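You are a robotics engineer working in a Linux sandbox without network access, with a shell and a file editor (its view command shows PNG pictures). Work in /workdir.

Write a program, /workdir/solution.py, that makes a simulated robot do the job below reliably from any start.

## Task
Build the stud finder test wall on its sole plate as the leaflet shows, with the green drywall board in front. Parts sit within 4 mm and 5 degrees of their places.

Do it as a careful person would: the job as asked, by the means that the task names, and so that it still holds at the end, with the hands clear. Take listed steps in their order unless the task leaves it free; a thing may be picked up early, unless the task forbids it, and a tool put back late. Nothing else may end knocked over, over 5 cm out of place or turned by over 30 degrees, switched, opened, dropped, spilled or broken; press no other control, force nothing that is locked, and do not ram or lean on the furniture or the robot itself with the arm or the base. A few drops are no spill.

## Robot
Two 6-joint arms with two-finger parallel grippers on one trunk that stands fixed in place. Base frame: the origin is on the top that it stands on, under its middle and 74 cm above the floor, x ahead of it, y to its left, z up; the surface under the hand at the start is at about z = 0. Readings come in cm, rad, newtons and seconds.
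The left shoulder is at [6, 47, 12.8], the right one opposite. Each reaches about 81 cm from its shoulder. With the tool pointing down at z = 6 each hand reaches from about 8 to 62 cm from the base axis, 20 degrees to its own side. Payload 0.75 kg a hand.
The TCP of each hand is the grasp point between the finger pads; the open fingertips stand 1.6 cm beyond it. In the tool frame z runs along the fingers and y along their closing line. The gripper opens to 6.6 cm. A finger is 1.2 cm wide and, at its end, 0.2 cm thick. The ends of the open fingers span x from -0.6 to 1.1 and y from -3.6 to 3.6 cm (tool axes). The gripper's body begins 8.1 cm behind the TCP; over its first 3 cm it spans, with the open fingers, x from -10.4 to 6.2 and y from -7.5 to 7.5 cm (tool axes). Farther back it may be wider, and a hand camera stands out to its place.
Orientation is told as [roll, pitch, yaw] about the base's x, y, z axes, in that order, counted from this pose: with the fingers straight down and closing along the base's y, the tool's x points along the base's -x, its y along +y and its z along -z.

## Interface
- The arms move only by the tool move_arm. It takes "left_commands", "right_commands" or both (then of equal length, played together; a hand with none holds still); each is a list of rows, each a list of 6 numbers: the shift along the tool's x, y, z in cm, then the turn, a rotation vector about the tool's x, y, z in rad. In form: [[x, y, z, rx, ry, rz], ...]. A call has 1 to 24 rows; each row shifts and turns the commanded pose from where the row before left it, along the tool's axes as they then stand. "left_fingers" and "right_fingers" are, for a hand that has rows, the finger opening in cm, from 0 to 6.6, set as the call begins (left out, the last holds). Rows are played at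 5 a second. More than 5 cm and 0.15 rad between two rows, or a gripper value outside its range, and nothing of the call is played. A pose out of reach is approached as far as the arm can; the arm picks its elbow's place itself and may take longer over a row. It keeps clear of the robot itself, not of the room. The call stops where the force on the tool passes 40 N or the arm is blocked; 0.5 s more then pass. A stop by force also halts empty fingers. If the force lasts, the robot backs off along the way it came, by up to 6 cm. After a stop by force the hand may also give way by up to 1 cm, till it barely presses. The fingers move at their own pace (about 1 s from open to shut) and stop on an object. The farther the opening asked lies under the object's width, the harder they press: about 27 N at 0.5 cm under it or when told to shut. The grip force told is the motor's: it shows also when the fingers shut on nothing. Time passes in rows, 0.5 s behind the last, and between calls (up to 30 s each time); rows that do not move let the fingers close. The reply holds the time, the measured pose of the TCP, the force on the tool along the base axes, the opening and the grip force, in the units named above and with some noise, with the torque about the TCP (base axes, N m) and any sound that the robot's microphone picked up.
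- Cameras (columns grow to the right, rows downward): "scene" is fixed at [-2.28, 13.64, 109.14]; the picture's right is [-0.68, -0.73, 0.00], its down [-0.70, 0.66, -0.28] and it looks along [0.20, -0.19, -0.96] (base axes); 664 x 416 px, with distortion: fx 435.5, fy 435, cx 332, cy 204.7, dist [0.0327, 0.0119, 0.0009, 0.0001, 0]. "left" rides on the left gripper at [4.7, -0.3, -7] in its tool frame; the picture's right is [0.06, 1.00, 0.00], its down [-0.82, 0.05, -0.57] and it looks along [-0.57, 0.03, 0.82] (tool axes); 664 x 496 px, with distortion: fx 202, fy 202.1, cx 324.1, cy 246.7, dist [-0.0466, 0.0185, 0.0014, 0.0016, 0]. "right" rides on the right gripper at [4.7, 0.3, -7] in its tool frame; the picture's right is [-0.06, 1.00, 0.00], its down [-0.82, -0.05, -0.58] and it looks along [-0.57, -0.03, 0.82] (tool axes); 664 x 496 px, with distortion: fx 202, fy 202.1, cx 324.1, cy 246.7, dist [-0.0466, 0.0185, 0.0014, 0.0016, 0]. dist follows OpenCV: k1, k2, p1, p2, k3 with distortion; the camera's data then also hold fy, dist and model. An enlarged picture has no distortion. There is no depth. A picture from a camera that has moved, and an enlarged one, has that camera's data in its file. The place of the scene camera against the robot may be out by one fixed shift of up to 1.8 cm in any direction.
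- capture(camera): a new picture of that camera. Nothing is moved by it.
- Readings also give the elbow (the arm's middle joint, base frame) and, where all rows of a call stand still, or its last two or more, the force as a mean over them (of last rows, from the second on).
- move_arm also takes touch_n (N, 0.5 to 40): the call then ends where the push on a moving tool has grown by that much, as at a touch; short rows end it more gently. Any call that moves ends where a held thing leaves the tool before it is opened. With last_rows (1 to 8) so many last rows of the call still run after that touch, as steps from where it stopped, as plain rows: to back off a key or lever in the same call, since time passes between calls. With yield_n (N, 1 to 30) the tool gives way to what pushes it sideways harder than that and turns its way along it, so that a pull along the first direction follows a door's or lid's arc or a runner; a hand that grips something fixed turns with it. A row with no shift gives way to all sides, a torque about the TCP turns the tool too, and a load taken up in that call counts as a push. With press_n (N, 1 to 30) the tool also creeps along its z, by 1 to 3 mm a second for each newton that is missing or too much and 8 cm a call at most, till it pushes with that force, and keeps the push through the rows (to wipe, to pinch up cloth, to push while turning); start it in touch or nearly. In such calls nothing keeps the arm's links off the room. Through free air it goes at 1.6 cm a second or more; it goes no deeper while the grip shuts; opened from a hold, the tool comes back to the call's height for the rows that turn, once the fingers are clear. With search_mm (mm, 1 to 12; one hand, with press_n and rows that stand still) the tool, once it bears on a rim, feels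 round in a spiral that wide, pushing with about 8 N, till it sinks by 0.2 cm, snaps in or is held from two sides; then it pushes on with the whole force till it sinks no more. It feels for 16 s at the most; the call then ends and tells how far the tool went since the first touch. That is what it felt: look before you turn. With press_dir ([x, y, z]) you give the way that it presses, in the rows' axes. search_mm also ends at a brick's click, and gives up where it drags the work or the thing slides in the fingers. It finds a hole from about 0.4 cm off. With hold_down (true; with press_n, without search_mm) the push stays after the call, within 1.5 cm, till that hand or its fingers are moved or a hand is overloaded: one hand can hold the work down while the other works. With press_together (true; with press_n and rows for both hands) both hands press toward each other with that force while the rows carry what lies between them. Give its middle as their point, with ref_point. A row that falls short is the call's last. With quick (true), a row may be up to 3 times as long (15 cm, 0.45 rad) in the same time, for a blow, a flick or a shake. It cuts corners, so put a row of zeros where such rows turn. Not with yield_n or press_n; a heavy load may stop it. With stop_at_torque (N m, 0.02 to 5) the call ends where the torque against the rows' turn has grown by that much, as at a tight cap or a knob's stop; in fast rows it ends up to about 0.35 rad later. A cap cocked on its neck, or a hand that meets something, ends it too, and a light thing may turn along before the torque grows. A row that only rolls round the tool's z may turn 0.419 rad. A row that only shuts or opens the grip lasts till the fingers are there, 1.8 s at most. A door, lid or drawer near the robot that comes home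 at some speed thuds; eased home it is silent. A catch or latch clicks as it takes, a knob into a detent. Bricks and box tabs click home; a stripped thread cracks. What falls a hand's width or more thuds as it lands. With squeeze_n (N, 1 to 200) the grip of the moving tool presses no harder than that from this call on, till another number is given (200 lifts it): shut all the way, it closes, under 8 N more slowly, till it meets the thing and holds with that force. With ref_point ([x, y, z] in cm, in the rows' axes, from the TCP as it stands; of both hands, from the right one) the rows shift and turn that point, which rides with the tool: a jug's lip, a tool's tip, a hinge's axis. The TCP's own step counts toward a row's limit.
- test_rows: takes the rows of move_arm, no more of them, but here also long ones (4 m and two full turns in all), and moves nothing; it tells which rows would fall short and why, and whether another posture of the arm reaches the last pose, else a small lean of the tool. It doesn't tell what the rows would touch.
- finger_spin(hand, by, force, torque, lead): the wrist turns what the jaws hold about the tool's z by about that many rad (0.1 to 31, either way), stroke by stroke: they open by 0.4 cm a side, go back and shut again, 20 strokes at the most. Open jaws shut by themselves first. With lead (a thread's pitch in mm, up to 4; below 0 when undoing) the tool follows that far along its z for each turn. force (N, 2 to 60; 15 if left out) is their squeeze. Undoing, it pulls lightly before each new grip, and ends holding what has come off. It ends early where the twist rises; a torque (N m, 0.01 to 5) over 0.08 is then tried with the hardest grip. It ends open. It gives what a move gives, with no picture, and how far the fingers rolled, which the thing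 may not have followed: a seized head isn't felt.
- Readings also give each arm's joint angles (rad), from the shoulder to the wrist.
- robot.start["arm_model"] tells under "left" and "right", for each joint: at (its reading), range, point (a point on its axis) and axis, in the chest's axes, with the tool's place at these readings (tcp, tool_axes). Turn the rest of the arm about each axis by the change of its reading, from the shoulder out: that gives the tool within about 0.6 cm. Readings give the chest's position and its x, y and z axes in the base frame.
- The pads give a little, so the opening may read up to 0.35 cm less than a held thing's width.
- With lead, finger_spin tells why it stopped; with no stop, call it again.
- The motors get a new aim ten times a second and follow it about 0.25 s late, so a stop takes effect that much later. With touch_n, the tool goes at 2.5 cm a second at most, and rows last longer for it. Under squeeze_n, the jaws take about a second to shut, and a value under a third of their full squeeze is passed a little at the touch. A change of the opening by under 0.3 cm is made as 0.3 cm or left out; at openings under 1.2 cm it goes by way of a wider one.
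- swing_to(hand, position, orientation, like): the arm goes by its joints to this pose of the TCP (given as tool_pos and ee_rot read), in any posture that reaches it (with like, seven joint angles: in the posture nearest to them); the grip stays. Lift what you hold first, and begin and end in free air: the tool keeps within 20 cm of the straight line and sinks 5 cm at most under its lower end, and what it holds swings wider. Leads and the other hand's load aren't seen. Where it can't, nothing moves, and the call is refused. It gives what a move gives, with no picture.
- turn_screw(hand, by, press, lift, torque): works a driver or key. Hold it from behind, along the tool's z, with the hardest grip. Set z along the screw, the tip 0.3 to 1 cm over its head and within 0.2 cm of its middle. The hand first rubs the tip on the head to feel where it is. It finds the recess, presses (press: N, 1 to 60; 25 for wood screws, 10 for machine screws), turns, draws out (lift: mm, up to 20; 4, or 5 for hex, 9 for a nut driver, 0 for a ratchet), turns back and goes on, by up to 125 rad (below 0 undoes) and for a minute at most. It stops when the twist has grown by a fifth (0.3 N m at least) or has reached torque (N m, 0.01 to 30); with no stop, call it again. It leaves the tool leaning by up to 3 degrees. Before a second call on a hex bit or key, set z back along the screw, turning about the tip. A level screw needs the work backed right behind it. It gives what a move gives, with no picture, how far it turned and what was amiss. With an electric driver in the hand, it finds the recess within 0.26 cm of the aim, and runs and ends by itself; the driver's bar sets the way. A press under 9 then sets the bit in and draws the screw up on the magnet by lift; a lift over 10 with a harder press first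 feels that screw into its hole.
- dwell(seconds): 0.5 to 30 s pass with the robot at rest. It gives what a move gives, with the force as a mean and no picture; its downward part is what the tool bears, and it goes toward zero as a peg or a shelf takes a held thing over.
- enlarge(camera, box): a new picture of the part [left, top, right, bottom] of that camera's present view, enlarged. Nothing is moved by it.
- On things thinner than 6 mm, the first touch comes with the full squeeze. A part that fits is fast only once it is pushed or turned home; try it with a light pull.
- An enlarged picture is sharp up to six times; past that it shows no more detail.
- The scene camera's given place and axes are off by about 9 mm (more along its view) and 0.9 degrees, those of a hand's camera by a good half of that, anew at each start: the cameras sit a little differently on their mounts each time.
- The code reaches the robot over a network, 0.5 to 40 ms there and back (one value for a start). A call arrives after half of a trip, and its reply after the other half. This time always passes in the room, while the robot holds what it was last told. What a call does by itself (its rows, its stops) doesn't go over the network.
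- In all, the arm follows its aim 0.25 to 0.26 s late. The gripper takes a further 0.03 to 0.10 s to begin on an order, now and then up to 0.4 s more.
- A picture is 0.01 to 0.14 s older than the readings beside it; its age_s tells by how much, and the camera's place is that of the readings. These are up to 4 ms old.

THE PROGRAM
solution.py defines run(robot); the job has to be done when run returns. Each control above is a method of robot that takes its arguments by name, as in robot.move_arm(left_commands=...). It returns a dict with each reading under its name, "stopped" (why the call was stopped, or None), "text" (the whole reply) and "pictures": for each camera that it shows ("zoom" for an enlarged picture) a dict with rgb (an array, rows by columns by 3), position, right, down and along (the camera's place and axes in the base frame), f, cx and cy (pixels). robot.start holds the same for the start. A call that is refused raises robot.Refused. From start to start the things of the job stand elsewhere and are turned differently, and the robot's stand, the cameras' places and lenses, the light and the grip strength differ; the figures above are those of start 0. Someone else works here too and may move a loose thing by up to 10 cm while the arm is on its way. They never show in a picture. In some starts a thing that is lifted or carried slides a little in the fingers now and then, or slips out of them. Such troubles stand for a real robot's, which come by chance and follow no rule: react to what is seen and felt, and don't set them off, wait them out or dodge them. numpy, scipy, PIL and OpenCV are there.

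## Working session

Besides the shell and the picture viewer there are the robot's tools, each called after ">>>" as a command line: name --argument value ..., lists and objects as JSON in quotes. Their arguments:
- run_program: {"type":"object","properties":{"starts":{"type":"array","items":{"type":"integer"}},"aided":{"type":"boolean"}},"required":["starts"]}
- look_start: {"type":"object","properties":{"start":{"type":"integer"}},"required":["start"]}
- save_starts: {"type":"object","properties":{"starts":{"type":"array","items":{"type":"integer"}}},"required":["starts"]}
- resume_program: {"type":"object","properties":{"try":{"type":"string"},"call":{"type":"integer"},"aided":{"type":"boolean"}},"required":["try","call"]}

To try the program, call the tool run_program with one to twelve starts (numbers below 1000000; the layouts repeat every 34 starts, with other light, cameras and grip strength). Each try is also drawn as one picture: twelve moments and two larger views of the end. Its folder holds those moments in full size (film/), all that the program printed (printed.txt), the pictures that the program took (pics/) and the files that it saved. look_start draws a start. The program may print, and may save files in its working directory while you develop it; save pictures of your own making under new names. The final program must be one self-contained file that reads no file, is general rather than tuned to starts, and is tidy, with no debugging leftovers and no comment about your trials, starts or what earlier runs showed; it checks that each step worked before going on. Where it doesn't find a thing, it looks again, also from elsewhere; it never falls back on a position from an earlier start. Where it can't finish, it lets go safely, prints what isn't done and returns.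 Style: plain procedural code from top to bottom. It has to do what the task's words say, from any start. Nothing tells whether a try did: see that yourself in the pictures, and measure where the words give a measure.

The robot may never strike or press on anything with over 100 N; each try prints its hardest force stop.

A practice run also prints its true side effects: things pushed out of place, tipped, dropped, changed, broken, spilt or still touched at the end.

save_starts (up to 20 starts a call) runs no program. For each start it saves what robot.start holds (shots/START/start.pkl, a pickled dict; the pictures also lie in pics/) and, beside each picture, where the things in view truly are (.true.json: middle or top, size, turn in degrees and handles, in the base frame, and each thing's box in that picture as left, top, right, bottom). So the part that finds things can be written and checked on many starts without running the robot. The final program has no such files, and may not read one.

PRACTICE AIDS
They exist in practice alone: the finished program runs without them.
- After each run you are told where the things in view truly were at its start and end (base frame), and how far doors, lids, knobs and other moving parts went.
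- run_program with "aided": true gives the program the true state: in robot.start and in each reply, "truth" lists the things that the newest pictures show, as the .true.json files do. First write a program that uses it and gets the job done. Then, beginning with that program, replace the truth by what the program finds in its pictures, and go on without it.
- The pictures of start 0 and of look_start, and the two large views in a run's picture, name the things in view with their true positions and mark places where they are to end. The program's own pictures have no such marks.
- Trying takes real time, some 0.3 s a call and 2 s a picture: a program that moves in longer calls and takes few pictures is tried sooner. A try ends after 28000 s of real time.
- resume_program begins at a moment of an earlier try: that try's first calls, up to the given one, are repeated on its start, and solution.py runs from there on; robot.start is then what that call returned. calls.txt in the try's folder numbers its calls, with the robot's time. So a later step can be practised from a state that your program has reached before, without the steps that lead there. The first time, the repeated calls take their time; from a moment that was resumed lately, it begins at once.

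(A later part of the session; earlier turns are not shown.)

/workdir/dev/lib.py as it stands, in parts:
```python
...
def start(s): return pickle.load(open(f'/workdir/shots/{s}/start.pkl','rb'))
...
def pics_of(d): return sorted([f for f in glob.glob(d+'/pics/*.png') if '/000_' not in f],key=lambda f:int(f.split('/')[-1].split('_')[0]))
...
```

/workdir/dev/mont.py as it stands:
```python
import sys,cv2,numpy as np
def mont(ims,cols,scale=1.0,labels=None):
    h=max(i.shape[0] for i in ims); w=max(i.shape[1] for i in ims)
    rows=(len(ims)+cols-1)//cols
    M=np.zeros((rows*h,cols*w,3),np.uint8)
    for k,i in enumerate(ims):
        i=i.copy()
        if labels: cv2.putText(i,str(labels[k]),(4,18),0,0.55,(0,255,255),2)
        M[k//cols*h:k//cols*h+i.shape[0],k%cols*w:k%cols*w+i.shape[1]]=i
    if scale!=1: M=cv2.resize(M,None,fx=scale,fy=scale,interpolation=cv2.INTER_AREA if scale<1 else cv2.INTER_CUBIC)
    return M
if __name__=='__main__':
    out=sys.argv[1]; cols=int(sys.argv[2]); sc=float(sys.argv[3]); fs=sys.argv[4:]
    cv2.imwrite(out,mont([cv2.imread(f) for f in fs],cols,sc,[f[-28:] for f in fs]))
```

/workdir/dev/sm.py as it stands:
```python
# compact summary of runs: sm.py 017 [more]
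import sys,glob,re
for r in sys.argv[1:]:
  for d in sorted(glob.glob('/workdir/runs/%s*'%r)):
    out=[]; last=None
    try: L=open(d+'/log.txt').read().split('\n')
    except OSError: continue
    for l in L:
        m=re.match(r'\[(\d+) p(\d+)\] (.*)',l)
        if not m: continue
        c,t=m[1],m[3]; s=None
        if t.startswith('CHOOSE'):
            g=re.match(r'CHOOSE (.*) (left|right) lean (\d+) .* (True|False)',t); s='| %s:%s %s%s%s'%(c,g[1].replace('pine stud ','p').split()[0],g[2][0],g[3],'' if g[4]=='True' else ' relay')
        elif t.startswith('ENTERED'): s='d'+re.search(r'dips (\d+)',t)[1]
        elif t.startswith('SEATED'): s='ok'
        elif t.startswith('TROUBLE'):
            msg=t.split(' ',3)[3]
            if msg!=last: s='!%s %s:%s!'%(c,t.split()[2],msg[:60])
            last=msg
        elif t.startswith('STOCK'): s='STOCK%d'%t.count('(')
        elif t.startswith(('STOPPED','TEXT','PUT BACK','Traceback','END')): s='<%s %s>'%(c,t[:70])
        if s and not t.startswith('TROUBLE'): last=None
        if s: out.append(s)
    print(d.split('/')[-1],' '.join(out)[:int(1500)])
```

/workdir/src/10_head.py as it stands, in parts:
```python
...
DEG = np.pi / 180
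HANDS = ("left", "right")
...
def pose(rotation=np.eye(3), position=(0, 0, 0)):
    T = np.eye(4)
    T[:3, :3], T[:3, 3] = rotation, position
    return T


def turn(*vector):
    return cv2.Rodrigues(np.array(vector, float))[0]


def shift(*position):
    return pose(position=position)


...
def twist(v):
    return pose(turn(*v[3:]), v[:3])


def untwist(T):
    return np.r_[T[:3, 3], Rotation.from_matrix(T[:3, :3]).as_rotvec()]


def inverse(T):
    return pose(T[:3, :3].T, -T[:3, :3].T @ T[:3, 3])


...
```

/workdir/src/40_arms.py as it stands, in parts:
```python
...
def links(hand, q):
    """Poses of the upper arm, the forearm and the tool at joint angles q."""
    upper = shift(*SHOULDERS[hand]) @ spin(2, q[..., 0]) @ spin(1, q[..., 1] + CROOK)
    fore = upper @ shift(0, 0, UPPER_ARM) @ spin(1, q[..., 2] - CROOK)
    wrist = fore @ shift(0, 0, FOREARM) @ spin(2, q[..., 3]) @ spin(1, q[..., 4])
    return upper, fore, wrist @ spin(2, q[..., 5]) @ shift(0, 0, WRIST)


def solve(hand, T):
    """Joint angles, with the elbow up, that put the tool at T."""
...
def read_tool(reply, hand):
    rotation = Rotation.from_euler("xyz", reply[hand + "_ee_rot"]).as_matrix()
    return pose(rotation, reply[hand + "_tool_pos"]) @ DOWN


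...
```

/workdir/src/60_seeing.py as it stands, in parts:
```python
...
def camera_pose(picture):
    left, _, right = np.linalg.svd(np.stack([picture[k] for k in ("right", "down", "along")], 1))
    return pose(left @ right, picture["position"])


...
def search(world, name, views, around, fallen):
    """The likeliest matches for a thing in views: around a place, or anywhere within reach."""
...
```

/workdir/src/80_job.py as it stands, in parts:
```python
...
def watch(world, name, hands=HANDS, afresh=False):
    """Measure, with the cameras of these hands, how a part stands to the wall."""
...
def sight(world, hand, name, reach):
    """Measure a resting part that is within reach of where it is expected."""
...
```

>>> run_program --starts '[1,5,6,8,10,13]' --aided true

```text
start 1: the program ran to its end; ended at 1140 s after 694 calls; force stops 0; side effects: none; picture: runs/019_start1/film.png
truly, at the start (base frame, cm): pine stud middle [36.1, 28.9, 6.7], turned 109.0 degrees; steel stud middle [42.3, 35.3, 6.7], turned -124.0 degrees; pine stud middle [42.2, 9.1, 6.7], turned -88.0 degrees; top plate middle [14.7, 25.3, 0.9], turned 7.0 degrees; copper pipe middle [16.3, -19.8, 8.5], turned -121.0 degrees; white pipe middle [13.0, -25.4, 8.5], turned -121.0 degrees; blue conduit middle [9.6, -30.9, 8.5], turned -121.0 degrees; drywall board middle [45.3, -33.0, 7.3], turned -89.0 degrees; plywood board middle [51.3, -32.8, 7.3], turned -89.0 degrees; board stand middle [48.3, -32.9, 1.3], turned -89.0 degrees; pipe block middle [13.0, -25.4, 1.5], turned -121.0 degrees; test wall leaflet middle [59.4, 6.4, 13.3], turned -86.0 degrees; sanding block middle [67.0, -33.0, 1.5], turned -98.0 degrees
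truly, at the end (base frame, cm): pine stud middle [31.0, 7.8, 7.9], turned 90.0 degrees; steel stud middle [31.0, -3.0, 7.9], turned 90.0 degrees; pine stud middle [31.0, -13.8, 7.9], turned -90.0 degrees; top plate middle [31.1, -2.9, 13.4], turned -90.0 degrees; copper pipe middle [30.9, 2.4, 9.1], turned -121.0 degrees; white pipe middle [30.9, -6.8, 9.1], turned -133.0 degrees; blue conduit middle [31.0, -10.4, 9.1], turned -130.0 degrees; drywall board middle [27.8, -3.0, 7.7], turned -90.0 degrees; plywood board middle [34.2, -2.9, 7.7], turned -90.0 degrees; pipe block middle [13.0, -25.4, 1.5], turned -121.0 degrees; board stand middle [48.2, -32.9, 1.3], turned -89.0 degrees
The wall is built.

start 5: the program ran to its end; ended at 1012 s after 606 calls; force stops 0; side effects: none; picture: runs/019_start5/film.png
truly, at the start (base frame, cm): pine stud middle [19.2, 30.9, 6.7], turned -74.0 degrees; steel stud middle [27.8, 44.1, 6.7], turned -117.0 degrees; pine stud middle [36.5, 20.7, 6.7], turned 15.0 degrees; top plate middle [2.2, 24.5, 0.9], turned 0.0 degrees; copper pipe middle [16.4, -20.4, 8.5], turned -110.0 degrees; white pipe middle [14.1, -26.5, 8.5], turned -110.0 degrees; blue conduit middle [11.8, -32.6, 8.5], turned -110.0 degrees; drywall board middle [30.1, -26.9, 7.3], turned -102.0 degrees; plywood board middle [35.9, -28.2, 7.3], turned -102.0 degrees; test wall leaflet middle [54.3, 9.3, 13.3], turned -76.0 degrees; board stand middle [33.0, -27.5, 1.3], turned -102.0 degrees; pipe block middle [14.1, -26.5, 1.5], turned -110.0 degrees; sanding block middle [62.0, -28.0, 1.5], turned -98.0 degrees
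truly, at the end (base frame, cm): pine stud middle [26.0, 12.8, 7.9], turned -90.0 degrees; steel stud middle [26.0, 2.0, 7.9], turned -90.0 degrees; pine stud middle [26.0, -8.8, 7.9], turned -90.0 degrees; top plate middle [25.9, 1.9, 13.4], turned -90.0 degrees; copper pipe middle [26.0, 7.3, 9.1], turned -103.0 degrees; white pipe middle [26.0, -1.8, 9.1], turned -111.0 degrees; blue conduit middle [25.9, -5.4, 9.1], turned -106.0 degrees; drywall board middle [22.8, 2.0, 7.7], turned -90.0 degrees; plywood board middle [29.2, 2.0, 7.7], turned -90.0 degrees; board stand middle [32.9, -27.5, 1.3], turned -102.0 degrees; pipe block middle [14.1, -26.5, 1.5], turned -111.0 degrees
The wall is built.

start 6: the program ran to its end; ended at 1484 s after 913 calls; force stops 0; side effects: none; picture: runs/019_start6/film.png
truly, at the start (base frame, cm): pine stud middle [39.3, 24.4, 6.7], turned -66.0 degrees; steel stud middle [43.7, 30.1, 6.7], turned -61.0 degrees; pine stud middle [41.8, 11.4, 6.7], turned -49.0 degrees; top plate middle [20.1, 33.2, 0.9], turned 70.0 degrees; copper pipe middle [15.7, -19.2, 8.5], turned -119.0 degrees; white pipe middle [12.5, -24.9, 8.5], turned -119.0 degrees; blue conduit middle [9.3, -30.6, 8.5], turned -119.0 degrees; drywall board middle [42.0, -34.8, 7.3], turned -56.0 degrees; plywood board middle [47.0, -31.4, 7.3], turned -56.0 degrees; board stand middle [44.5, -33.1, 1.3], turned -56.0 degrees; test wall leaflet middle [59.1, 2.5, 13.3], turned -82.0 degrees; sanding block middle [67.0, -33.0, 1.5], turned -98.0 degrees; pipe block middle [12.5, -24.9, 1.5], turned -119.0 degrees; parts bin middle [63.0, -59.0, 6.3], turned -86.0 degrees
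truly, at the end (base frame, cm): pine stud middle [31.0, 7.8, 7.9], turned -90.0 degrees; steel stud middle [31.0, -3.0, 7.9], turned -90.0 degrees; pine stud middle [31.0, -13.8, 7.9], turned -90.0 degrees; top plate middle [31.1, -3.0, 13.4], turned -90.0 degrees; copper pipe middle [31.0, 2.4, 9.1], turned -135.0 degrees; white pipe middle [31.0, -6.8, 9.1], turned -120.0 degrees; blue conduit middle [30.9, -10.3, 9.1], turned -145.0 degrees; drywall board middle [27.8, -3.0, 7.7], turned -90.0 degrees; plywood board middle [34.2, -3.0, 7.7], turned -90.0 degrees; pipe block middle [12.5, -24.9, 1.5], turned -119.0 degrees; board stand middle [43.2, -34.0, 1.3], turned -56.0 degrees
The wall is built.

start 8: the program ran to its end; ended at 1003 s after 629 calls; force stops 0; side effects: none; picture: runs/019_start8/film.png
truly, at the start (base frame, cm): pine stud middle [24.0, 18.1, 6.7], turned 10.0 degrees; steel stud middle [32.1, 36.7, 6.7], turned -97.0 degrees; pine stud middle [36.3, 18.3, 6.7], turned -99.0 degrees; top plate middle [11.3, 20.1, 0.9], turned -82.0 degrees; copper pipe middle [12.4, -23.4, 8.5], turned -59.0 degrees; white pipe middle [15.7, -29.0, 8.5], turned -59.0 degrees; blue conduit middle [19.1, -34.6, 8.5], turned -59.0 degrees; drywall board middle [36.8, -24.0, 7.3], turned -124.0 degrees; plywood board middle [41.8, -27.4, 7.3], turned -124.0 degrees; board stand middle [39.3, -25.7, 1.3], turned -124.0 degrees; pipe block middle [15.7, -29.0, 1.5], turned -59.0 degrees; test wall leaflet middle [56.3, 14.5, 13.3], turned -72.0 degrees
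truly, at the end (base frame, cm): pine stud middle [31.0, -13.8, 7.9], turned -90.0 degrees; steel stud middle [31.0, -3.0, 7.9], turned -90.0 degrees; pine stud middle [31.0, 7.8, 7.9], turned -90.0 degrees; top plate middle [31.0, -3.0, 13.4], turned -90.0 degrees; copper pipe middle [30.9, 2.5, 9.1], turned -95.0 degrees; white pipe middle [30.9, -6.9, 9.1], turned -72.0 degrees; blue conduit middle [31.0, -10.3, 9.1], turned -41.0 degrees; drywall board middle [27.8, -3.0, 7.7], turned -90.0 degrees; plywood board middle [34.2, -3.1, 7.7], turned -90.0 degrees; pipe block middle [15.7, -29.0, 1.5], turned -59.0 degrees; board stand middle [39.3, -25.7, 1.3], turned -123.0 degrees
The wall is built.

start 10: the program ran to its end; ended at 1088 s after 716 calls; force stops 0; side effects: none; picture: runs/019_start10/film.png
truly, at the start (base frame, cm): pine stud middle [38.3, 30.2, 6.7], turned 59.0 degrees; steel stud middle [30.3, 37.2, 6.7], turned -63.0 degrees; pine stud middle [21.4, 10.3, 6.7], turned -58.0 degrees; top plate middle [10.7, 22.3, 0.9], turned -79.0 degrees; copper pipe middle [10.5, -16.0, 8.5], turned -64.0 degrees; white pipe middle [13.4, -21.8, 8.5], turned -64.0 degrees; blue conduit middle [16.3, -27.6, 8.5], turned -64.0 degrees; drywall board middle [38.9, -35.5, 7.3], turned -90.0 degrees; plywood board middle [44.9, -35.4, 7.3], turned -90.0 degrees; pipe block middle [13.4, -21.8, 1.5], turned -64.0 degrees; test wall leaflet middle [58.1, 2.2, 13.3], turned -78.0 degrees; board stand middle [41.9, -35.4, 1.3], turned -90.0 degrees
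truly, at the end (base frame, cm): pine stud middle [31.0, 7.8, 7.9], turned 90.0 degrees; steel stud middle [31.0, -3.0, 7.9], turned -90.0 degrees; pine stud middle [31.0, -13.8, 7.9], turned -90.0 degrees; top plate middle [31.1, -3.0, 13.4], turned -90.0 degrees; copper pipe middle [31.0, 2.4, 9.1], turned -96.0 degrees; white pipe middle [31.1, -6.9, 9.1], turned -77.0 degrees; blue conduit middle [31.0, -10.4, 9.1], turned -68.0 degrees; drywall board middle [27.8, -3.1, 7.7], turned -90.0 degrees; plywood board middle [34.2, -3.1, 7.7], turned -90.0 degrees; board stand middle [41.9, -35.4, 1.3], turned -89.0 degrees; pipe block middle [13.3, -21.8, 1.5], turned -64.0 degrees
The wall is built.

start 13: the program ran to its end; ended at 944 s after 572 calls; force stops 0; side effects: none; picture: runs/019_start13/film.png
truly, at the start (base frame, cm): pine stud middle [24.2, 28.9, 6.7], turned -96.0 degrees; steel stud middle [33.0, 34.2, 6.7], turned -67.0 degrees; pine stud middle [34.3, 18.0, 6.7], turned -80.0 degrees; top plate middle [11.7, 23.2, 0.9], turned -63.0 degrees; copper pipe middle [14.4, -22.6, 8.5], turned -65.0 degrees; white pipe middle [17.1, -28.5, 8.5], turned -65.0 degrees; blue conduit middle [19.9, -34.3, 8.5], turned -65.0 degrees; drywall board middle [40.2, -34.2, 7.3], turned -113.0 degrees; plywood board middle [45.7, -36.5, 7.3], turned -113.0 degrees; test wall leaflet middle [52.5, 13.8, 13.3], turned -96.0 degrees; pipe block middle [17.1, -28.5, 1.5], turned -65.0 degrees; board stand middle [43.0, -35.3, 1.3], turned -113.0 degrees
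truly, at the end (base frame, cm): pine stud middle [31.0, 7.8, 7.9], turned -90.0 degrees; steel stud middle [31.0, -3.0, 7.9], turned -90.0 degrees; pine stud middle [31.0, -13.8, 7.9], turned -90.0 degrees; top plate middle [31.1, -3.0, 13.4], turned -90.0 degrees; copper pipe middle [31.0, 2.3, 9.1], turned -97.0 degrees; white pipe middle [31.0, -6.8, 9.1], turned -76.0 degrees; blue conduit middle [31.0, -10.3, 9.1], turned -41.0 degrees; drywall board middle [27.8, -3.1, 7.7], turned -90.0 degrees; plywood board middle [34.2, -3.1, 7.7], turned -90.0 degrees; pipe block middle [17.0, -28.5, 1.5], turned -64.0 degrees; board stand middle [42.8, -35.3, 1.3], turned -113.0 degrees
The wall is built.
```

```bash
cd /workdir && python dev/sm.py 019
```

```text
019_start1 STOCK9 STOCK10 | 96:p2 l36 d1 ok | 147:p1 l0 d1 ok | 190:steel l20 d10 ok | 274:top l20 d2 ok | 325:copper r28 d4 d2 ok | 410:white r20 d1 d1 ok | 501:blue r10 d1 d3 ok | 590:plywood r10 d1 ok | 647:drywall r0 d1 ok <694 END t=1211>
019_start10 STOCK10 | 35:p2 r28 d1 ok | 82:p1 l0 d1 ok | 128:steel l20 d2 ok | 180:top l20 d1 ok | 226:copper r28 d3 d1 ok | 361:white r20 d7 d1 ok | 505:blue r10 d2 d1 ok | 576:plywood r10 d5 ok | 655:drywall r0 d6 ok <716 END t=1184>
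019_start13 STOCK10 | 37:p2 l36 d1 ok | 92:p1 l0 d1 ok | 136:steel l20 d1 ok | 183:top l20 d1 ok | 232:copper r28 d2 d4 ok | 321:white r20 d1 d1 ok | 387:blue r10 d1 d1 ok | 466:plywood r10 d2 ok | 515:drywall r0 d4 ok <572 END t=1025>
019_start5 STOCK10 | 35:p1 l20 d1 ok | 83:p2 l0 d7 ok | 138:steel l0 d1 ok | 187:top l0 d2 ok | 235:copper r36 d1 d1 ok | 318:white r20 d1 d1 ok | 405:blue r10 d1 d1 ok | 471:plywood r10 d7 ok | 555:drywall r10 d1 ok <606 END t=1111>
019_start6 STOCK9 STOCK9 | 136:p2 l36 d17 ok | 241:p1 l0 d1 ok | 291:steel l20 d16 ok | 402:top l12 <416 STOPPED move_arm stopped in row 11 (left hand): the held thing left th> <416 TEXT heard: thud> !416 play:the top plate slipped out of the fingers! STOCK7 | 467:top l20 d2 ok | 516:copper r28 d1 d1 ok | 609:white r20 d3 d1 ok | 692:blue r10 d1 d7 ok | 806:plywood r10 d1 ok | 861:drywall r0 d1 ok <913 END t=1495>
019_start8 STOCK10 | 36:p1 l36 d2 ok | 86:p2 l0 d1 ok | 127:steel l20 d5 ok | 195:top l10 d1 ok | 246:copper r28 d1 d2 ok | 318:white r20 d1 d1 ok | 405:blue r10 d1 d1 ok | 486:plywood r10 d6 ok | 584:drywall r0 d1 ok <629 END t=1099>
```

```bash
cd /workdir && grep -n "STOCK" runs/019_start6/log.txt runs/019_start1/log.txt | cut -c1-600; awk '/^\[(1[3-9][0-9]|2[0-3][0-9]) /' runs/019_start6/log.txt | cut -c1-190 | head -130
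```

```text
runs/019_start6/log.txt:1:[72 p30] STOCK {'leaflet': (58.6, 3.6, 1.1, 1.5), 'top plate': (18.3, 33.2, 0.9, 4.0), 'pine stud 1': (37.8, 25.0, 5.7, 2.2), 'pine stud 2': (40.6, 12.0, 5.7, 1.5), 'copper pipe': (15.3, -19.1, 8.5, 2.0), 'blue conduit': (9.2, -30.6, 8.5, 1.2), 'white pipe': (11.9, -24.7, 8.5, 1.4), 'steel stud': (42.1, 30.8, 5.7, 1.5), 'plywood board': (46.9, -30.6, 7.4, 1.5)}
runs/019_start6/log.txt:2:[132 p58] STOCK {'leaflet': (58.4, 3.8, 1.1, 0.0), 'top plate': (18.4, 33.2, 0.9, 0.0), 'plywood board': (46.8, -30.6, 7.4, 0.0), 'pine stud 1': (37.8, 24.9, 5.7, 0.0), 'pine stud 2': (40.6, 12.0, 5.7, 0.0), 'copper pipe': (15.3, -19.2, 8.5, 0.0), 'blue conduit': (9.2, -30.8, 8.5, 0.0), 'white pipe': (12.3, -25.1, 8.4, 0.0), 'steel stud': (42.1, 30.8, 5.7, 0.0)}
runs/019_start6/log.txt:129:[463 p153] STOCK {'leaflet': (58.4, 3.8, 1.1, 0.0), 'plywood board': (46.9, -30.5, 7.4, 0.0), 'copper pipe': (15.3, -19.2, 8.5, 0.0), 'blue conduit': (9.2, -30.8, 8.5, 0.0), 'white pipe': (12.3, -25.0, 8.4, 0.0), 'top plate': (18.5, 33.3, 0.9, 3.0), 'drywall board': (41.6, -34.4, 7.3, 0.7)}
runs/019_start1/log.txt:1:[72 p30] STOCK {'leaflet': (59.9, 7.8, 1.1, 1.6), 'top plate': (14.1, 24.8, 0.9, 3.3), 'drywall board': (47.0, -32.2, 7.3, 1.8), 'pine stud 1': (35.4, 29.3, 5.7, 2.4), 'pine stud 2': (42.2, 9.8, 5.7, 1.4), 'copper pipe': (17.5, -20.0, 8.5, 2.5), 'blue conduit': (11.2, -31.5, 8.5, 1.4), 'white pipe': (14.4, -25.8, 8.5, 1.9), 'steel stud': (41.4, 36.0, 5.7, 2.0)}
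runs/019_start1/log.txt:2:[92 p40] STOCK {'leaflet': (59.1, 7.7, 1.1, 0.0), 'top plate': (14.1, 24.8, 0.9, 0.0), 'drywall board': (47.0, -32.2, 7.3, 0.0), 'pine stud 1': (35.4, 29.3, 5.7, 0.0), 'pine stud 2': (42.2, 9.8, 5.7, 0.0), 'copper pipe': (17.5, -20.1, 8.5, 0.0), 'blue conduit': (11.2, -31.5, 8.5, 0.0), 'white pipe': (14.4, -25.9, 8.5, 0.0), 'steel stud': (41.4, 36.0, 5.7, 0.0), 'plywood board': (53.0, -31.9, 7.3, 0.7)}
[132 p58] STOCK {'leaflet': (58.4, 3.8, 1.1, 0.0), 'top plate': (18.4, 33.2, 0.9, 0.0), 'plywood board': (46.8, -30.6, 7.4, 0.0), 'pine stud 1': (37.8, 24.9, 5.7, 0.0), 'pine stud 2': (40.6,
[136 p58] CHOOSE pine stud 2 left lean 36 pad [0.  0.  9.8] to [ 30.5  -13.46   1.2 ] True t=384
[138 p59]  sight moved [-0.04 -0.01  0.05] m 72/87 | true [41.8 11.4  6.7] est-true [-1.16  0.42 -0.04] tilt 0
[143 p60]  sight moved [ 0.04  0.12 -0.1 ] m 87/98 | true [41.8 11.4  6.7] est-true [-1.17  0.43 -0.04] tilt 0
[145 p61]  sight moved [ 0.04  0.09 -0.05] m 69/94 | true [41.8 11.4  6.7] est-true [-1.1   0.47 -0.04] tilt 0
[148 p61] PICK opening 3.71
[150 p62]  watch*1 foot [-0.19  0.19  7.66] lean [-0.    0.75] yaw 0.4 m 56/73 sole 56/56 dgrip [ 0.07  0.02 -0.03] [ 0.6 -0.  -0.5] | true [ 31.3 -13.5  15.5] est-true [-0.52  0.23  0.01] t
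[153 p62]  post right eye-work [ 12.7  -17.2   28.65]
[155 p64]  watch*2 foot [ 0.01 -0.17  4.62] lean [-0.11  0.11] yaw 0.1 m 176/196 sole 368/368 dgrip [ 0.02  0.   -0.01] [-0.1 -0.  -0.1] | true [ 30.9 -13.8  12.4] est-true [-0.56  0.33  0.0
[156 p64]  steer 3.10 (1) foot [-0.06  0.1   3.  ] lean [-0.15 -0.6 ] yaw -0.1 Fz 2
[158 p66]  watch 2 foot [0.09 0.03 3.02] lean [-0.2  -0.48] yaw -0.2 m 146/159 sole 323/340 dgrip [0.03 0.   0.09] [ 0.1  0.1 -0. ] | true [ 31.  -13.8  10.8] est-true [-0.52  0.27  0.07] ti
[161 p66]  steer 2.50 (2) foot [0.02 0.06 2.48] lean [ 0.42 -0.27] yaw -0.3 Fz -3
[163 p68]  watch 2 foot [ 0.15 -0.02  2.48] lean [0.44 0.02] yaw -0.3 m 150/159 sole 325/341 dgrip [-0.04  0.   -0.06] [-0.1 -0.  -0.1] | true [ 31.  -14.   10.3] est-true [-0.51  0.34  0.03
[169 p68]  steer 2.50 (5) foot [0.12 0.04 2.46] lean [ 0.12 -0.13] yaw -0.0 Fz -4
[170 p68]  dip 1.30 (1) foot [0.29 0.08 1.99] lean [ 0.18 -0.13] yaw -0.2 Fz 3
[171 p68]  dip 2.56 (1) foot [0.29 0.12 2.29] lean [ 0.07 -0.36] yaw -0.3 Fz 2
[173 p70]  watch 2 foot [0.43 0.04 2.33] lean [ 0.1  -0.21] yaw -0.2 m 144/160 sole 318/329 dgrip [-0.06  0.   -0.06] [-0.1 -0.  -0.1] | true [ 31.  -14.2  10.2] est-true [-0.48  0.29 -0.02]
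[176 p70]  steer 2.50 (2) foot [0.02 0.01 2.67] lean [ 0.24 -0.45] yaw -0.1 Fz 0
[178 p72]  watch 2 foot [ 0.14 -0.05  2.68] lean [ 0.16 -0.26] yaw -0.2 m 148/160 sole 323/340 dgrip [ 0.07 -0.    0.07] [-0.  0.  0.] | true [ 30.9 -14.   10.5] est-true [-0.47  0.38  0.03]
[179 p72]  steer 2.50 (0) foot [0.04 0.02 2.6 ] lean [ 0.07 -0.44] yaw -0.1 Fz -1
[180 p72]  dip 1.28 (1) foot [ 0.   -0.02  1.9 ] lean [ 0.59 -0.12] yaw -0.1 Fz 4
[181 p72]  dip 2.57 (1) foot [ 0.07 -0.04  2.31] lean [ 0.37 -0.16] yaw -0.3 Fz -3
[183 p74]  watch 2 foot [ 0.2  -0.09  2.34] lean [ 0.43 -0.04] yaw -0.2 m 152/159 sole 314/334 dgrip [0.   0.   0.01] [-0.   0.1 -0. ] | true [ 30.9 -14.1  10.2] est-true [-0.48  0.38 -0.01]
[187 p74]  steer 2.50 (3) foot [0.05 0.04 2.52] lean [ 0.51 -0.19] yaw -0.1 Fz -2
[188 p74]  dip 1.26 (1) foot [0.29 0.06 1.95] lean [ 0.34 -0.05] yaw 0.0 Fz 7
[189 p74]  dip 2.56 (1) foot [ 0.01 -0.01  1.91] lean [ 0.92 -0.05] yaw -0.2 Fz 0
[190 p74]  dip 2.57 (1) foot [0.21 0.08 2.5 ] lean [ 0.23 -0.28] yaw -0.1 Fz 1
[192 p76]  watch 2 foot [0.24 0.01 2.55] lean [ 0.76 -0.28] yaw -0.3 m 151/159 sole 317/334 dgrip [-0.01  0.   -0.02] [-0.   0.6  0.2] | true [ 31.  -14.1  10.4] est-true [-0.51  0.31 -0.  ]
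[197 p76]  steer 2.50 (4) foot [0.03 0.09 2.36] lean [-0.23 -0.03] yaw 0.5 Fz -3
[198 p76]  dip 1.24 (1) foot [ 0.17 -0.02  1.93] lean [-0.22  0.48] yaw 0.3 Fz 4
[199 p76]  dip 2.57 (1) foot [0.23 0.04 2.18] lean [-0.4   0.15] yaw 0.4 Fz 0
[200 p76]  dip 2.56 (1) foot [ 0.15 -0.03  2.38] lean [-0.39  0.15] yaw 0.4 Fz -1
[202 p78]  watch 2 foot [ 0.26 -0.08  2.45] lean [-0.3   0.28] yaw 0.1 m 150/160 sole 313/331 dgrip [-0.01 -0.   -0.01] [0.  0.1 0.1] | true [ 30.9 -14.   10.3] est-true [-0.44  0.31 -0.  ] 
[205 p78]  steer 2.50 (2) foot [ 0.06 -0.03  2.51] lean [-0.32 -0.15] yaw -0.1 Fz -1
[206 p78]  dip 1.22 (1) foot [ 0.15 -0.06  1.97] lean [-0.15  0.17] yaw -0.1 Fz 2
[207 p78]  dip 2.56 (1) foot [ 0.04 -0.15  1.99] lean [0.08 0.26] yaw -0.2 Fz -3
[208 p78]  dip 2.56 (1) foot [0.11 0.07 2.65] lean [-0.38 -0.3 ] yaw 0.2 Fz -3
[210 p80]  watch 2 foot [0.22 0.01 2.66] lean [-0.36 -0.13] yaw 0.0 m 150/160 sole 316/336 dgrip [0. 0. 0.] [-0.  0.  0.] | true [ 31.  -14.   10.5] est-true [-0.49  0.36  0.01] tilt 0
[218 p80]  steer 2.50 (7) foot [0.1  0.01 2.82] lean [-0.31 -0.22] yaw -0.1 Fz -3
[219 p80]  dip 1.20 (1) foot [0.22 0.   1.93] lean [-0.15  0.32] yaw 0.3 Fz 4
[220 p80]  dip 2.56 (1) foot [ 0.14 -0.07  2.02] lean [-0.03  0.42] yaw 0.1 Fz -3
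[221 p80]  dip 2.56 (1) foot [0.17 0.02 2.49] lean [-0.31  0.09] yaw 0.2 Fz -2
[223 p82]  watch 2 foot [ 0.27 -0.07  2.52] lean [-0.29  0.24] yaw -0.0 m 151/160 sole 313/332 dgrip [-0.  0. -0.] [0.  0.  0.1] | true [ 30.9 -14.1  10.4] est-true [-0.44  0.4  -0.03] tilt 
[225 p82]  steer 2.50 (1) foot [0.09 0.01 2.7 ] lean [-0.43 -0.02] yaw 0.1 Fz -0
[226 p82]  dip 1.18 (1) foot [-0.18  0.05  1.6 ] lean [0.38 0.4 ] yaw 0.0 Fz 0
[228 p84]  watch 2 foot [-0.04 -0.04  1.65] lean [0.38 0.45] yaw -0.2 m 135/144 sole 308/327 dgrip [-0. -0. -0.] [ 0.1 -0.   0.2] | true [ 31.  -13.8   9.5] est-true [-0.48  0.33  0.  ] tilt
[228 p84] ENTERED pine stud 2 2.0 dips 17 pics 22
[229 p84]  steer -0.15 (1) foot [-0.18  0.15 -0.02] lean [ 0.1  -0.38] yaw -0.2 Fz -2
[234 p86]  watch*2 foot [-0.01  0.02  0.  ] lean [-0.2  0.1] yaw -0.1 m 180/207 sole 332/333  | true [ 31.  -13.8   7.9] est-true [-0.47  0.37 -0.05] tilt 0
[237 p86] SEATED pine stud 2 foot [-0.01  0.02  0.  ] lean [-0.2  0.1] yaw -0.1 | true [ 31.  -13.8   7.9] est-true [-0.47  0.37 -0.05] tilt 0
```

```bash
cd /workdir/dev && cat lib.py | head -60; cat > tm.py <<'X'
from lib import *
import glob,re
for d in sorted(glob.glob('/workdir/runs/01[89]_start*')):
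    S=int(re.search(r'start(\d+)',d)[1]); st=pickle.load(open('/workdir/shots/%d/start.pkl'%S,'rb'))
    w=pickle.load(open(sorted(glob.glob(d+'/snap/*part.pkl'))[0],'rb'))[0]
    for h in HANDS:
        a=inverse(read_tool(st,h))@camera_pose(st['pictures'][h]); b=w['arms'][h]['told mount']
        e=untwist(a@inverse(b)); print(S,h,np.round(e[:3],3),np.round(e[3:]/DEG,2), np.round(a[:3,3],3))
X
python tm.py
```

```text
import sys,glob,pickle,json,time
sys.path.insert(0,'/workdir/dev')
for _f in sorted(glob.glob('/workdir/src/*.py')): exec(compile(open(_f).read(),_f,'exec'))
from mont import mont
np.set_printoptions(precision=2,suppress=True,linewidth=200)
def loadlog(f):
    L=pickle.load(open(f,'rb'))
    for d in L:
        for p in d.get('pics',{}).values(): p['rgb']=cv2.imdecode(np.frombuffer(p['rgb'],np.uint8),1)[:,:,::-1].copy()
    return L
def loadpic(f):
    c=json.load(open(f[:-4]+'.json')); c['rgb']=cv2.imread(f)[:,:,::-1].copy(); return c
def camT(c):
    U,_,V=np.linalg.svd(np.stack([c['right'],c['down'],c['along']],1)); return pose(U@V,c['position'])
def toolT(r,h): return pose(Rotation.from_euler('xyz',r[h+'_ee_rot']).as_matrix()@np.diag([-1.,1,-1]),r[h+'_tool_pos'])
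def overlay(view,things,s=2,box=None,blockers=()):
    im=view['image'].clip(0,255).astype(np.uint8)[:,:,::-1].copy(); im[view['depth']==0]//=2; im[view['depth']==0]+=np.uint8((40,0,0))
    im=cv2.resize(im,None,fx=s,fy=s,interpolation=cv2.INTER_CUBIC)
    for t in things:
        f=find_edges(view,t,[o for o in things if o is not t]+list(blockers),2*view.get('zoom',1))
        if not f: continue
        e,w,P,g=edge_errors(view,t,f,1.)
        for u,ok in zip((pixel_of(view,P)+.5)*s-.5,(w>.02)&(abs(e)<.8*view.get('zoom',1))):
            cv2.circle(im,(int(u[0]*16),int(u[1]*16)),int(10+3*s),(0,255,0) if ok else (0,0,255),-1,cv2.LINE_AA,4)
    if box is not None: im=im[int(box[1]*s):int(box[3]*s),int(box[0]*s):int(box[2]*s)]
    return im
def truth(s): return json.load(open(f'/workdir/shots/{s}/pics/000_scene.true.json'))['things']
def start(s): return pickle.load(open(f'/workdir/shots/{s}/start.pkl','rb'))
SOLES=pickle.load(open('/workdir/dev/soles.pkl','rb'))
def true_things(s):
    out={}; k=0
    for t in truth(s%34):
        n=t['name']; c=t['centre']; y=t['yaw']*DEG; z=t['foot_top_z'][0]
        if n=='pine stud': k+=1; out[f'pine stud {k}']=dict(shape=stud_shape('pine'),T=flat(c[0],c[1],0,y))
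        elif n=='steel stud': out[n]=dict(shape=stud_shape('steel'),T=flat(c[0],c[1],0,y))
        elif n=='top plate': out[n]=dict(shape=plate_shape(),T=flat(c[0],c[1],0,y))
        elif n=='copper pipe': out[n]=dict(shape=pipe_shape('copper',.8,.68),T=flat(c[0],c[1],.6,y))
        elif n=='white pipe': out[n]=dict(shape=pipe_shape('white',1.225,1.),T=flat(c[0],c[1],.6,y))
        elif n=='blue conduit': out[n]=dict(shape=pipe_shape('blue',.8,.62),T=flat(c[0],c[1],.6,y))
        elif n=='drywall board': out[n]=dict(shape=board_shape('green'),T=flat(c[0],c[1],.8,y))
        elif n=='plywood board': out[n]=dict(shape=board_shape('plywood'),T=flat(c[0],c[1],.8,y))
        elif 'leaflet' in n: out['leaflet']=dict(shape=leaflet_shape(),T=flat(c[0],c[1],0,y))
    out['sole plate']=dict(shape=sole_shape(),T=flat(*SOLES[s%34],0,-90*DEG))
    return out
def pics_of(d): return sorted([f for f in glob.glob(d+'/pics/*.png') if '/000_' not in f],key=lambda f:int(f.split('/')[-1].split('_')[0]))
class Replay:
    class Refused(Exception): pass
    def __init__(s,d,p): s.fs=pics_of(d); s.p=p
    def test_rows(s,**k): return dict(text='')
    def capture(s,camera): s.p+=1; return dict(pictures={camera:loadpic(s.fs[s.p-1])})
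    def enlarge(s,camera,box): s.p+=1; return dict(pictures={'zoom':loadpic(s.fs[s.p-1])})
def load_snap(f):
    d=f.split('/snap/')[0]; w,p,ex=pickle.load(open(f,'rb')); K=dict(kit(),**{'sole plate':sole_shape()})
    for n,t in list(w['things'].items())+list(w.get('last seen',{}).items()):
        if n in K: t['shape']=K[n]
    for h,a in w['arms'].items(): a['picture']['rgb']=np.zeros((496,664,3),np.uint8)
    w.setdefault('failures',{}); w['robot']=Replay(d,p); return w,ex
0 left [-0.03  0.    0.02] [-0.09 -0.02  0.03] [ 4.75 -0.2  -7.04]
0 right [ 0.03  0.   -0.02] [ 0.02  0.07 -0.  ] [ 4.8   0.27 -7.07]
11 left [0.02 0.01 0.01] [-0.11 -0.01  0.01] [ 4.79 -0.34 -7.04]
11 right [-0.03 -0.01  0.01] [ 0.11 -0.01  0.05] [ 4.7   0.23 -7.03]
14 left [0.01 0.05 0.01] [-0.   -0.02 -0.09] [ 4.82 -0.23 -7.03]
14 right [0.01 0.   0.01] [-0.01 -0.01 -0.07] [ 4.77  0.23 -7.03]
16 left [ 0.01 -0.06 -0.02] [ 0.01 -0.02 -0.  ] [ 4.67 -0.28 -7.05]
16 right [ 0.02 -0.    0.02] [-0.01  0.01  0.02] [ 4.53  0.33 -6.7 ]
7 left [-0.02  0.01  0.03] [ 0.05 -0.06  0.01] [ 4.78 -0.17 -7.03]
7 right [-0.02 -0.05 -0.  ] [-0.03  0.04  0.03] [ 4.76  0.24 -7.05]
9 left [-0.02 -0.    0.03] [0.01 0.1  0.05] [ 4.71 -0.2  -7.03]
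9 right [ 0.02 -0.04 -0.01] [-0.01 -0.01 -0.  ] [ 4.78  0.26 -7.04]
1 left [-0.   -0.08  0.01] [-0.05 -0.07  0.03] [ 4.63 -0.37 -7.05]
1 right [ 0.03  0.01 -0.  ] [ 0.01 -0.03 -0.09] [ 4.71  0.35 -7.06]
10 left [-0.07  0.01 -0.02] [ 0.02 -0.08  0.06] [ 4.62 -0.21 -7.05]
10 right [ 0.02  0.01 -0.  ] [-0.03  0.01 -0.  ] [ 4.77  0.34 -7.06]
13 left [ 0.01 -0.03 -0.03] [ 0.01  0.02 -0.04] [ 4.64 -0.34 -7.06]
13 right [ 0.04  0.   -0.01] [ 0.05 -0.03  0.09] [ 4.71  0.35 -7.07]
5 left [0.01 0.   0.  ] [-0.02 -0.06  0.11] [ 4.64 -0.32 -7.05]
5 right [ 0.01 -0.02 -0.  ] [-0.02  0.03  0.07] [ 4.67  0.32 -7.04]
6 left [-0.    0.    0.03] [ 0.05 -0.08 -0.01] [ 4.8  -0.33 -7.03]
6 right [-0.01  0.05  0.01] [ 0.05  0.11 -0.01] [ 4.71  0.24 -7.04]
8 left [0.04 0.01 0.03] [-0.07  0.08  0.  ] [ 4.82 -0.31 -7.04]
8 right [0.01 0.07 0.  ] [ 0.08 -0.05  0.05] [ 4.73  0.28 -7.06]
```

```bash
cd /workdir/dev && cat > tm2.py <<'X'
from lib import *
import glob,re
np.set_printoptions(precision=3)
for d in sorted(glob.glob('/workdir/runs/019_start*')):
    S=int(re.search(r'start(\d+)',d)[1]); st=start(S); fs=pics_of(d); E={h:[] for h in HANDS}
    for f in sorted(glob.glob(d+'/snap/*watch.pkl')):
        w,p,ex=pickle.load(open(f,'rb')); hands=ex[0][1] if len(ex[0])>1 else HANDS
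        for i,h in enumerate(hands):
            c=json.load(open(fs[p+i][:-4]+'.json')); a=w['arms'][h]
            E[h].append(inverse(links(h,a['q'])[2])@camera_pose(c))
    for h in HANDS:
        a=inverse(read_tool(st,h))@camera_pose(st['pictures'][h]); b=w['arms'][h]['told mount']
        for tag,m in(('start',a),('told ',b)):
            e=np.array([untwist(x@inverse(m)) for x in E[h]]); e[:,3:]/=DEG
            print(S,h,tag,len(e),'median',np.median(e,0),'mad',1.48*np.median(abs(e-np.median(e,0)),0))
X
python tm2.py
```

```text
1 left start 65 median [0.016 0.141 0.055 0.012 0.032 0.039] mad [0.03  0.041 0.047 0.041 0.038 0.026]
1 left told  65 median [ 0.013  0.059  0.061 -0.034 -0.041  0.069] mad [0.03  0.041 0.047 0.041 0.038 0.026]
1 right start 66 median [-0.056 -0.074  0.033 -0.01   0.038  0.034] mad [0.02  0.022 0.029 0.044 0.036 0.047]
1 right told  66 median [-0.03  -0.064  0.031 -0.001  0.007 -0.053] mad [0.02  0.022 0.029 0.044 0.036 0.047]
10 left start 72 median [0.078 0.022 0.013 0.026 0.086 0.003] mad [0.032 0.021 0.03  0.036 0.054 0.028]
10 left told  72 median [ 0.013  0.033 -0.005  0.047  0.007  0.061] mad [0.032 0.021 0.03  0.036 0.054 0.028]
10 right start 75 median [-0.09  -0.008  0.012  0.086 -0.021  0.017] mad [0.019 0.022 0.018 0.042 0.035 0.036]
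10 right told  75 median [-0.067  0.006  0.01   0.056 -0.01   0.013] mad [0.019 0.022 0.018 0.042 0.035 0.036]
13 left start 62 median [ 0.017  0.08   0.061  0.06  -0.02   0.002] mad [0.031 0.052 0.041 0.037 0.038 0.036]
13 left told  62 median [ 0.026  0.05   0.031  0.068 -0.004 -0.042] mad [0.031 0.052 0.041 0.037 0.038 0.036]
13 right start 63 median [-0.053 -0.058  0.04   0.025 -0.059 -0.07 ] mad [0.016 0.03  0.025 0.053 0.037 0.028]
13 right told  63 median [-0.013 -0.054  0.031  0.079 -0.086  0.019] mad [0.016 0.03  0.025 0.053 0.037 0.028]
5 left start 66 median [ 0.014  0.077  0.038 -0.073  0.03  -0.046] mad [0.032 0.066 0.056 0.053 0.034 0.046]
5 left told  66 median [ 0.021  0.082  0.039 -0.091 -0.035  0.066] mad [0.032 0.066 0.056 0.053 0.034 0.046]
5 right start 67 median [-0.015 -0.065  0.012  0.013  0.055 -0.057] mad [0.02  0.018 0.028 0.038 0.035 0.032]
5 right told  67 median [-0.01  -0.084  0.008 -0.006  0.088  0.018] mad [0.02  0.018 0.028 0.037 0.035 0.032]
6 left start 78 median [-0.091 -0.059  0.005  0.1    0.092  0.03 ] mad [0.028 0.016 0.027 0.038 0.037 0.033]
6 left told  78 median [-0.094 -0.056  0.038  0.146  0.008  0.022] mad [0.028 0.016 0.027 0.038 0.037 0.033]
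6 right start 79 median [ 0.033 -0.013 -0.016  0.044 -0.112  0.063] mad [0.025 0.022 0.02  0.048 0.045 0.04 ]
6 right told  79 median [ 0.024  0.033 -0.006  0.097 -0.     0.053] mad [0.025 0.022 0.02  0.048 0.045 0.04 ]
8 left start 67 median [-0.117 -0.044 -0.004 -0.055 -0.052 -0.017] mad [0.024 0.016 0.024 0.059 0.035 0.04 ]
8 left told  67 median [-0.074 -0.03   0.023 -0.128  0.026 -0.014] mad [0.024 0.016 0.024 0.059 0.035 0.04 ]
8 right start 68 median [ 0.025 -0.03   0.01  -0.063  0.015 -0.011] mad [0.032 0.018 0.014 0.05  0.04  0.045]
8 right told  68 median [ 0.035  0.044  0.013  0.017 -0.034  0.043] mad [0.032 0.018 0.014 0.05  0.04  0.045]
```

```bash
cd /workdir/dev && cat > tm3.py <<'X'
from lib import *
import glob,re
from scipy.optimize import least_squares
np.set_printoptions(precision=3)
for d in sorted(glob.glob('/workdir/runs/019_start*')):
    S=int(re.search(r'start(\d+)',d)[1]); st=start(S); fs=pics_of(d); E={h:[] for h in HANDS}
    for f in sorted(glob.glob(d+'/snap/*watch.pkl'))+sorted(glob.glob(d+'/snap/*sight.pkl')):
        w,p,ex=pickle.load(open(f,'rb'))
        hands=[ex[0]] if 'sight' in f else ex[0][1] if len(ex[0])>1 else HANDS
        for i,h in enumerate(hands):
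            c=json.load(open(fs[p+i][:-4]+'.json')); a=w['arms'][h]
            if np.abs(solve(h,camera_pose(c)@inverse(a['told mount']))-a['q']).max()>0 and f: E[h].append((links(h,a['q'])[2],camera_pose(c),a['q']))
    for h in HANDS:
        m=w['arms'][h]['told mount']
        def res(x,mode):
            out=[]
            for T,C,q in E[h]:
                if mode==0: P=T@m@twist(x[:6])
                if mode==1: P=shift(*x[6:9])@T@m@twist(x[:6])
                if mode==2: P=pose(turn(*x[9:12])@T[:3,:3],T[:3,3]+x[6:9])@m@twist(x[:6])
                if mode==3: P=links(h,q+x[6:12])[2]@m@twist(x[:6])
                out.append(untwist(inverse(P)@C)*(1,1,1,30,30,30))
            return np.ravel(out)
        for mode in range(4):
            r=least_squares(res,np.zeros(12),args=(mode,),loss='soft_l1',f_scale=.03); e=r.fun.reshape(-1,6)
            print(S,h,mode,'mad',1.48*np.median(abs(e),0),r.x[6:9],r.x[9:]/DEG)
    if S==10: break
X
python tm3.py; python - <<'X'
import pickle
st=pickle.load(open('/workdir/shots/6/start.pkl','rb'))
for k,v in st.items():
    if k not in('pictures','text','arm_model'): print(k,v)
print({k:v for k,v in st['pictures']['left'].items() if k!='rgb'})
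X
```

```text
1 left 0 mad [0.046 0.023 0.05  0.02  0.027 0.016] [0. 0. 0.] [0. 0. 0.]
1 left 1 mad [0.013 0.014 0.012 0.02  0.027 0.016] [ 0.087 -0.06   0.037] [0. 0. 0.]
1 left 2 mad [0.013 0.014 0.012 0.02  0.027 0.016] [ 0.087 -0.06   0.037] [-0.    -0.015  0.021]
1 left 3 mad [0.015 0.032 0.028 0.018 0.024 0.015] [ 0.     0.002 -0.003] [ 0.015  0.049 -0.342]
1 right 0 mad [0.021 0.019 0.025 0.019 0.024 0.02 ] [0. 0. 0.] [0. 0. 0.]
1 right 1 mad [0.019 0.02  0.014 0.019 0.024 0.02 ] [0.035 0.056 0.046] [0. 0. 0.]
1 right 2 mad [0.02  0.02  0.014 0.018 0.023 0.019] [0.037 0.055 0.046] [-0.014 -0.024  0.013]
1 right 3 mad [0.018 0.021 0.023 0.018 0.022 0.021] [ 0.     0.    -0.001] [-0.014  0.027 -1.922]
10 left 0 mad [0.02  0.025 0.052 0.025 0.018 0.012] [0. 0. 0.] [0. 0. 0.]
10 left 1 mad [0.016 0.013 0.014 0.025 0.018 0.012] [0.09  0.056 0.04 ] [0. 0. 0.]
10 left 2 mad [0.017 0.013 0.014 0.021 0.019 0.012] [0.092 0.059 0.039] [ 0.037 -0.032 -0.032]
10 left 3 mad [0.024 0.018 0.02  0.022 0.022 0.016] [ 0.001 -0.    -0.   ] [ 0.047  0.012 -3.115]
10 right 0 mad [0.022 0.017 0.02  0.02  0.025 0.02 ] [0. 0. 0.] [0. 0. 0.]
10 right 1 mad [0.016 0.019 0.014 0.02  0.025 0.02 ] [-0.047  0.051  0.042] [0. 0. 0.]
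10 right 2 mad [0.015 0.018 0.014 0.018 0.022 0.018] [-0.044  0.053  0.042] [ 0.038 -0.044 -0.025]
10 right 3 mad [0.02  0.017 0.016 0.02  0.021 0.019] [ 0.001  0.    -0.001] [ -0.006  -0.005 -11.659]
stopped None
clock 0.0
left_tool_pos [35.04, 3.85, 21.66]
left_ee_rot [0.019, 0.014, -0.009]
left_wrist_force [-0.3, -0.5, 0.2]
left_ft_torque [0.05, 0.02, -0.02]
left_opening 6.6
left_grip_force 0.0
left_joint angles [0.977, 0.721, 0.0, 0.501, 0.002, 1.943, 0.969]
left_elbow [19.6, 26.79, 31.39]
right_tool_pos [40.12, -32.23, 21.91]
right_ee_rot [-0.009, 0.019, 0.0]
right_wrist_force [0.2, -0.4, 1.2]
right_ft_torque [0.01, 0.0, 0.01]
right_opening 6.6
right_grip_force 0.0
right_joint angles [0.408, 0.056, 0.0, 1.532, 0.0, 1.574, 0.408]
right_elbow [13.01, -43.99, 42.4]
chest position [-0.02, -0.0, 12.79]
chest axes [[1.0, -0.0002, 0.0], [0.0002, 1.0, 0.0], [0.0, 0.0, 1.0]]
head pan, tilt [0.099, 1.002]
{'position': array([30.33,  3.43, 28.75]), 'right': array([-0.0505,  0.9985,  0.0211]), 'down': array([0.825 , 0.0297, 0.5643]), 'along': array([ 0.5628,  0.0458, -0.8253]), 'f': 202.0, 'cx': 324.1, 'cy': 246.7, 'fy': 202.1, 'dist': array([-0.0466,  0.0185,  0.0014,  0.0016,  0.    ]), 'model': 'radial', 'age_s': 0.106}
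```

```bash
cd /workdir/dev && cat > tm4.py <<'X'
from lib import *
import glob,re
from scipy.optimize import least_squares
np.set_printoptions(precision=3)
allr={'watch':[], 'sight':[]}
for d in sorted(glob.glob('/workdir/runs/019_start*')):
    S=int(re.search(r'start(\d+)',d)[1]); st=start(S); fs=pics_of(d); E={h:[] for h in HANDS}
    for f in sorted(glob.glob(d+'/snap/*watch.pkl'))+sorted(glob.glob(d+'/snap/*sight.pkl')):
        w,p,ex=pickle.load(open(f,'rb'))
        hands=[ex[0]] if 'sight' in f else ex[0][1] if len(ex[0])>1 else HANDS
        for i,h in enumerate(hands):
            c=json.load(open(fs[p+i][:-4]+'.json')); a=w['arms'][h]
            E[h].append((links(h,a['q'])[2],camera_pose(c),'sight' if 'sight' in f else 'watch',f))
    for h in HANDS:
        m=w['arms'][h]['told mount']
        def res(x):
            return np.ravel([untwist(inverse(shift(*x[6:9])@T@m@twist(x[:6]))@C)*(1,1,1,30,30,30) for T,C,k,f in E[h]])
        r=least_squares(res,np.zeros(9),loss='soft_l1',f_scale=.03); e=r.fun.reshape(-1,6)
        print(S,h,'b',r.x[6:9],'mount',(m@twist(r.x[:6]))[:3,3])
        for x,(T,C,k,f) in zip(e,E[h]):
            allr[k].append((np.linalg.norm(x[:3]),np.linalg.norm(x[3:])/30/DEG))
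for k,v in allr.items(): print(k,len(v),np.percentile(v,[50,90,97,99,100],axis=0).T)
X
python tm4.py
```

```text
1 left b [ 0.087 -0.06   0.037] mount [ 4.725 -0.282 -7.01 ]
1 right b [0.035 0.056 0.046] mount [ 4.719  0.294 -7.007]
10 left b [0.09  0.056 0.04 ] mount [ 4.729 -0.282 -7.008]
10 right b [-0.047  0.051  0.042] mount [ 4.725  0.288 -7.013]
13 left b [ 0.081 -0.04   0.032] mount [ 4.729 -0.284 -7.006]
13 right b [0.012 0.06  0.045] mount [ 4.731  0.282 -7.003]
5 left b [ 0.077 -0.069  0.048] mount [ 4.73  -0.283 -7.001]
5 right b [0.019 0.063 0.061] mount [ 4.731  0.266 -6.996]
6 left b [-0.09  -0.028  0.039] mount [ 4.725 -0.285 -7.001]
6 right b [ 0.038 -0.07   0.037] mount [ 4.712  0.295 -7.006]
8 left b [-0.08  -0.015  0.036] mount [ 4.724 -0.287 -7.003]
8 right b [ 0.029 -0.061  0.056] mount [ 4.723  0.289 -6.989]
watch 828 [[0.024 0.04  0.049 0.058 0.12 ]
 [0.059 0.096 0.117 0.133 0.164]]
sight 177 [[0.024 0.04  0.052 0.057 0.057]
 [0.065 0.096 0.146 0.221 0.27 ]]
```

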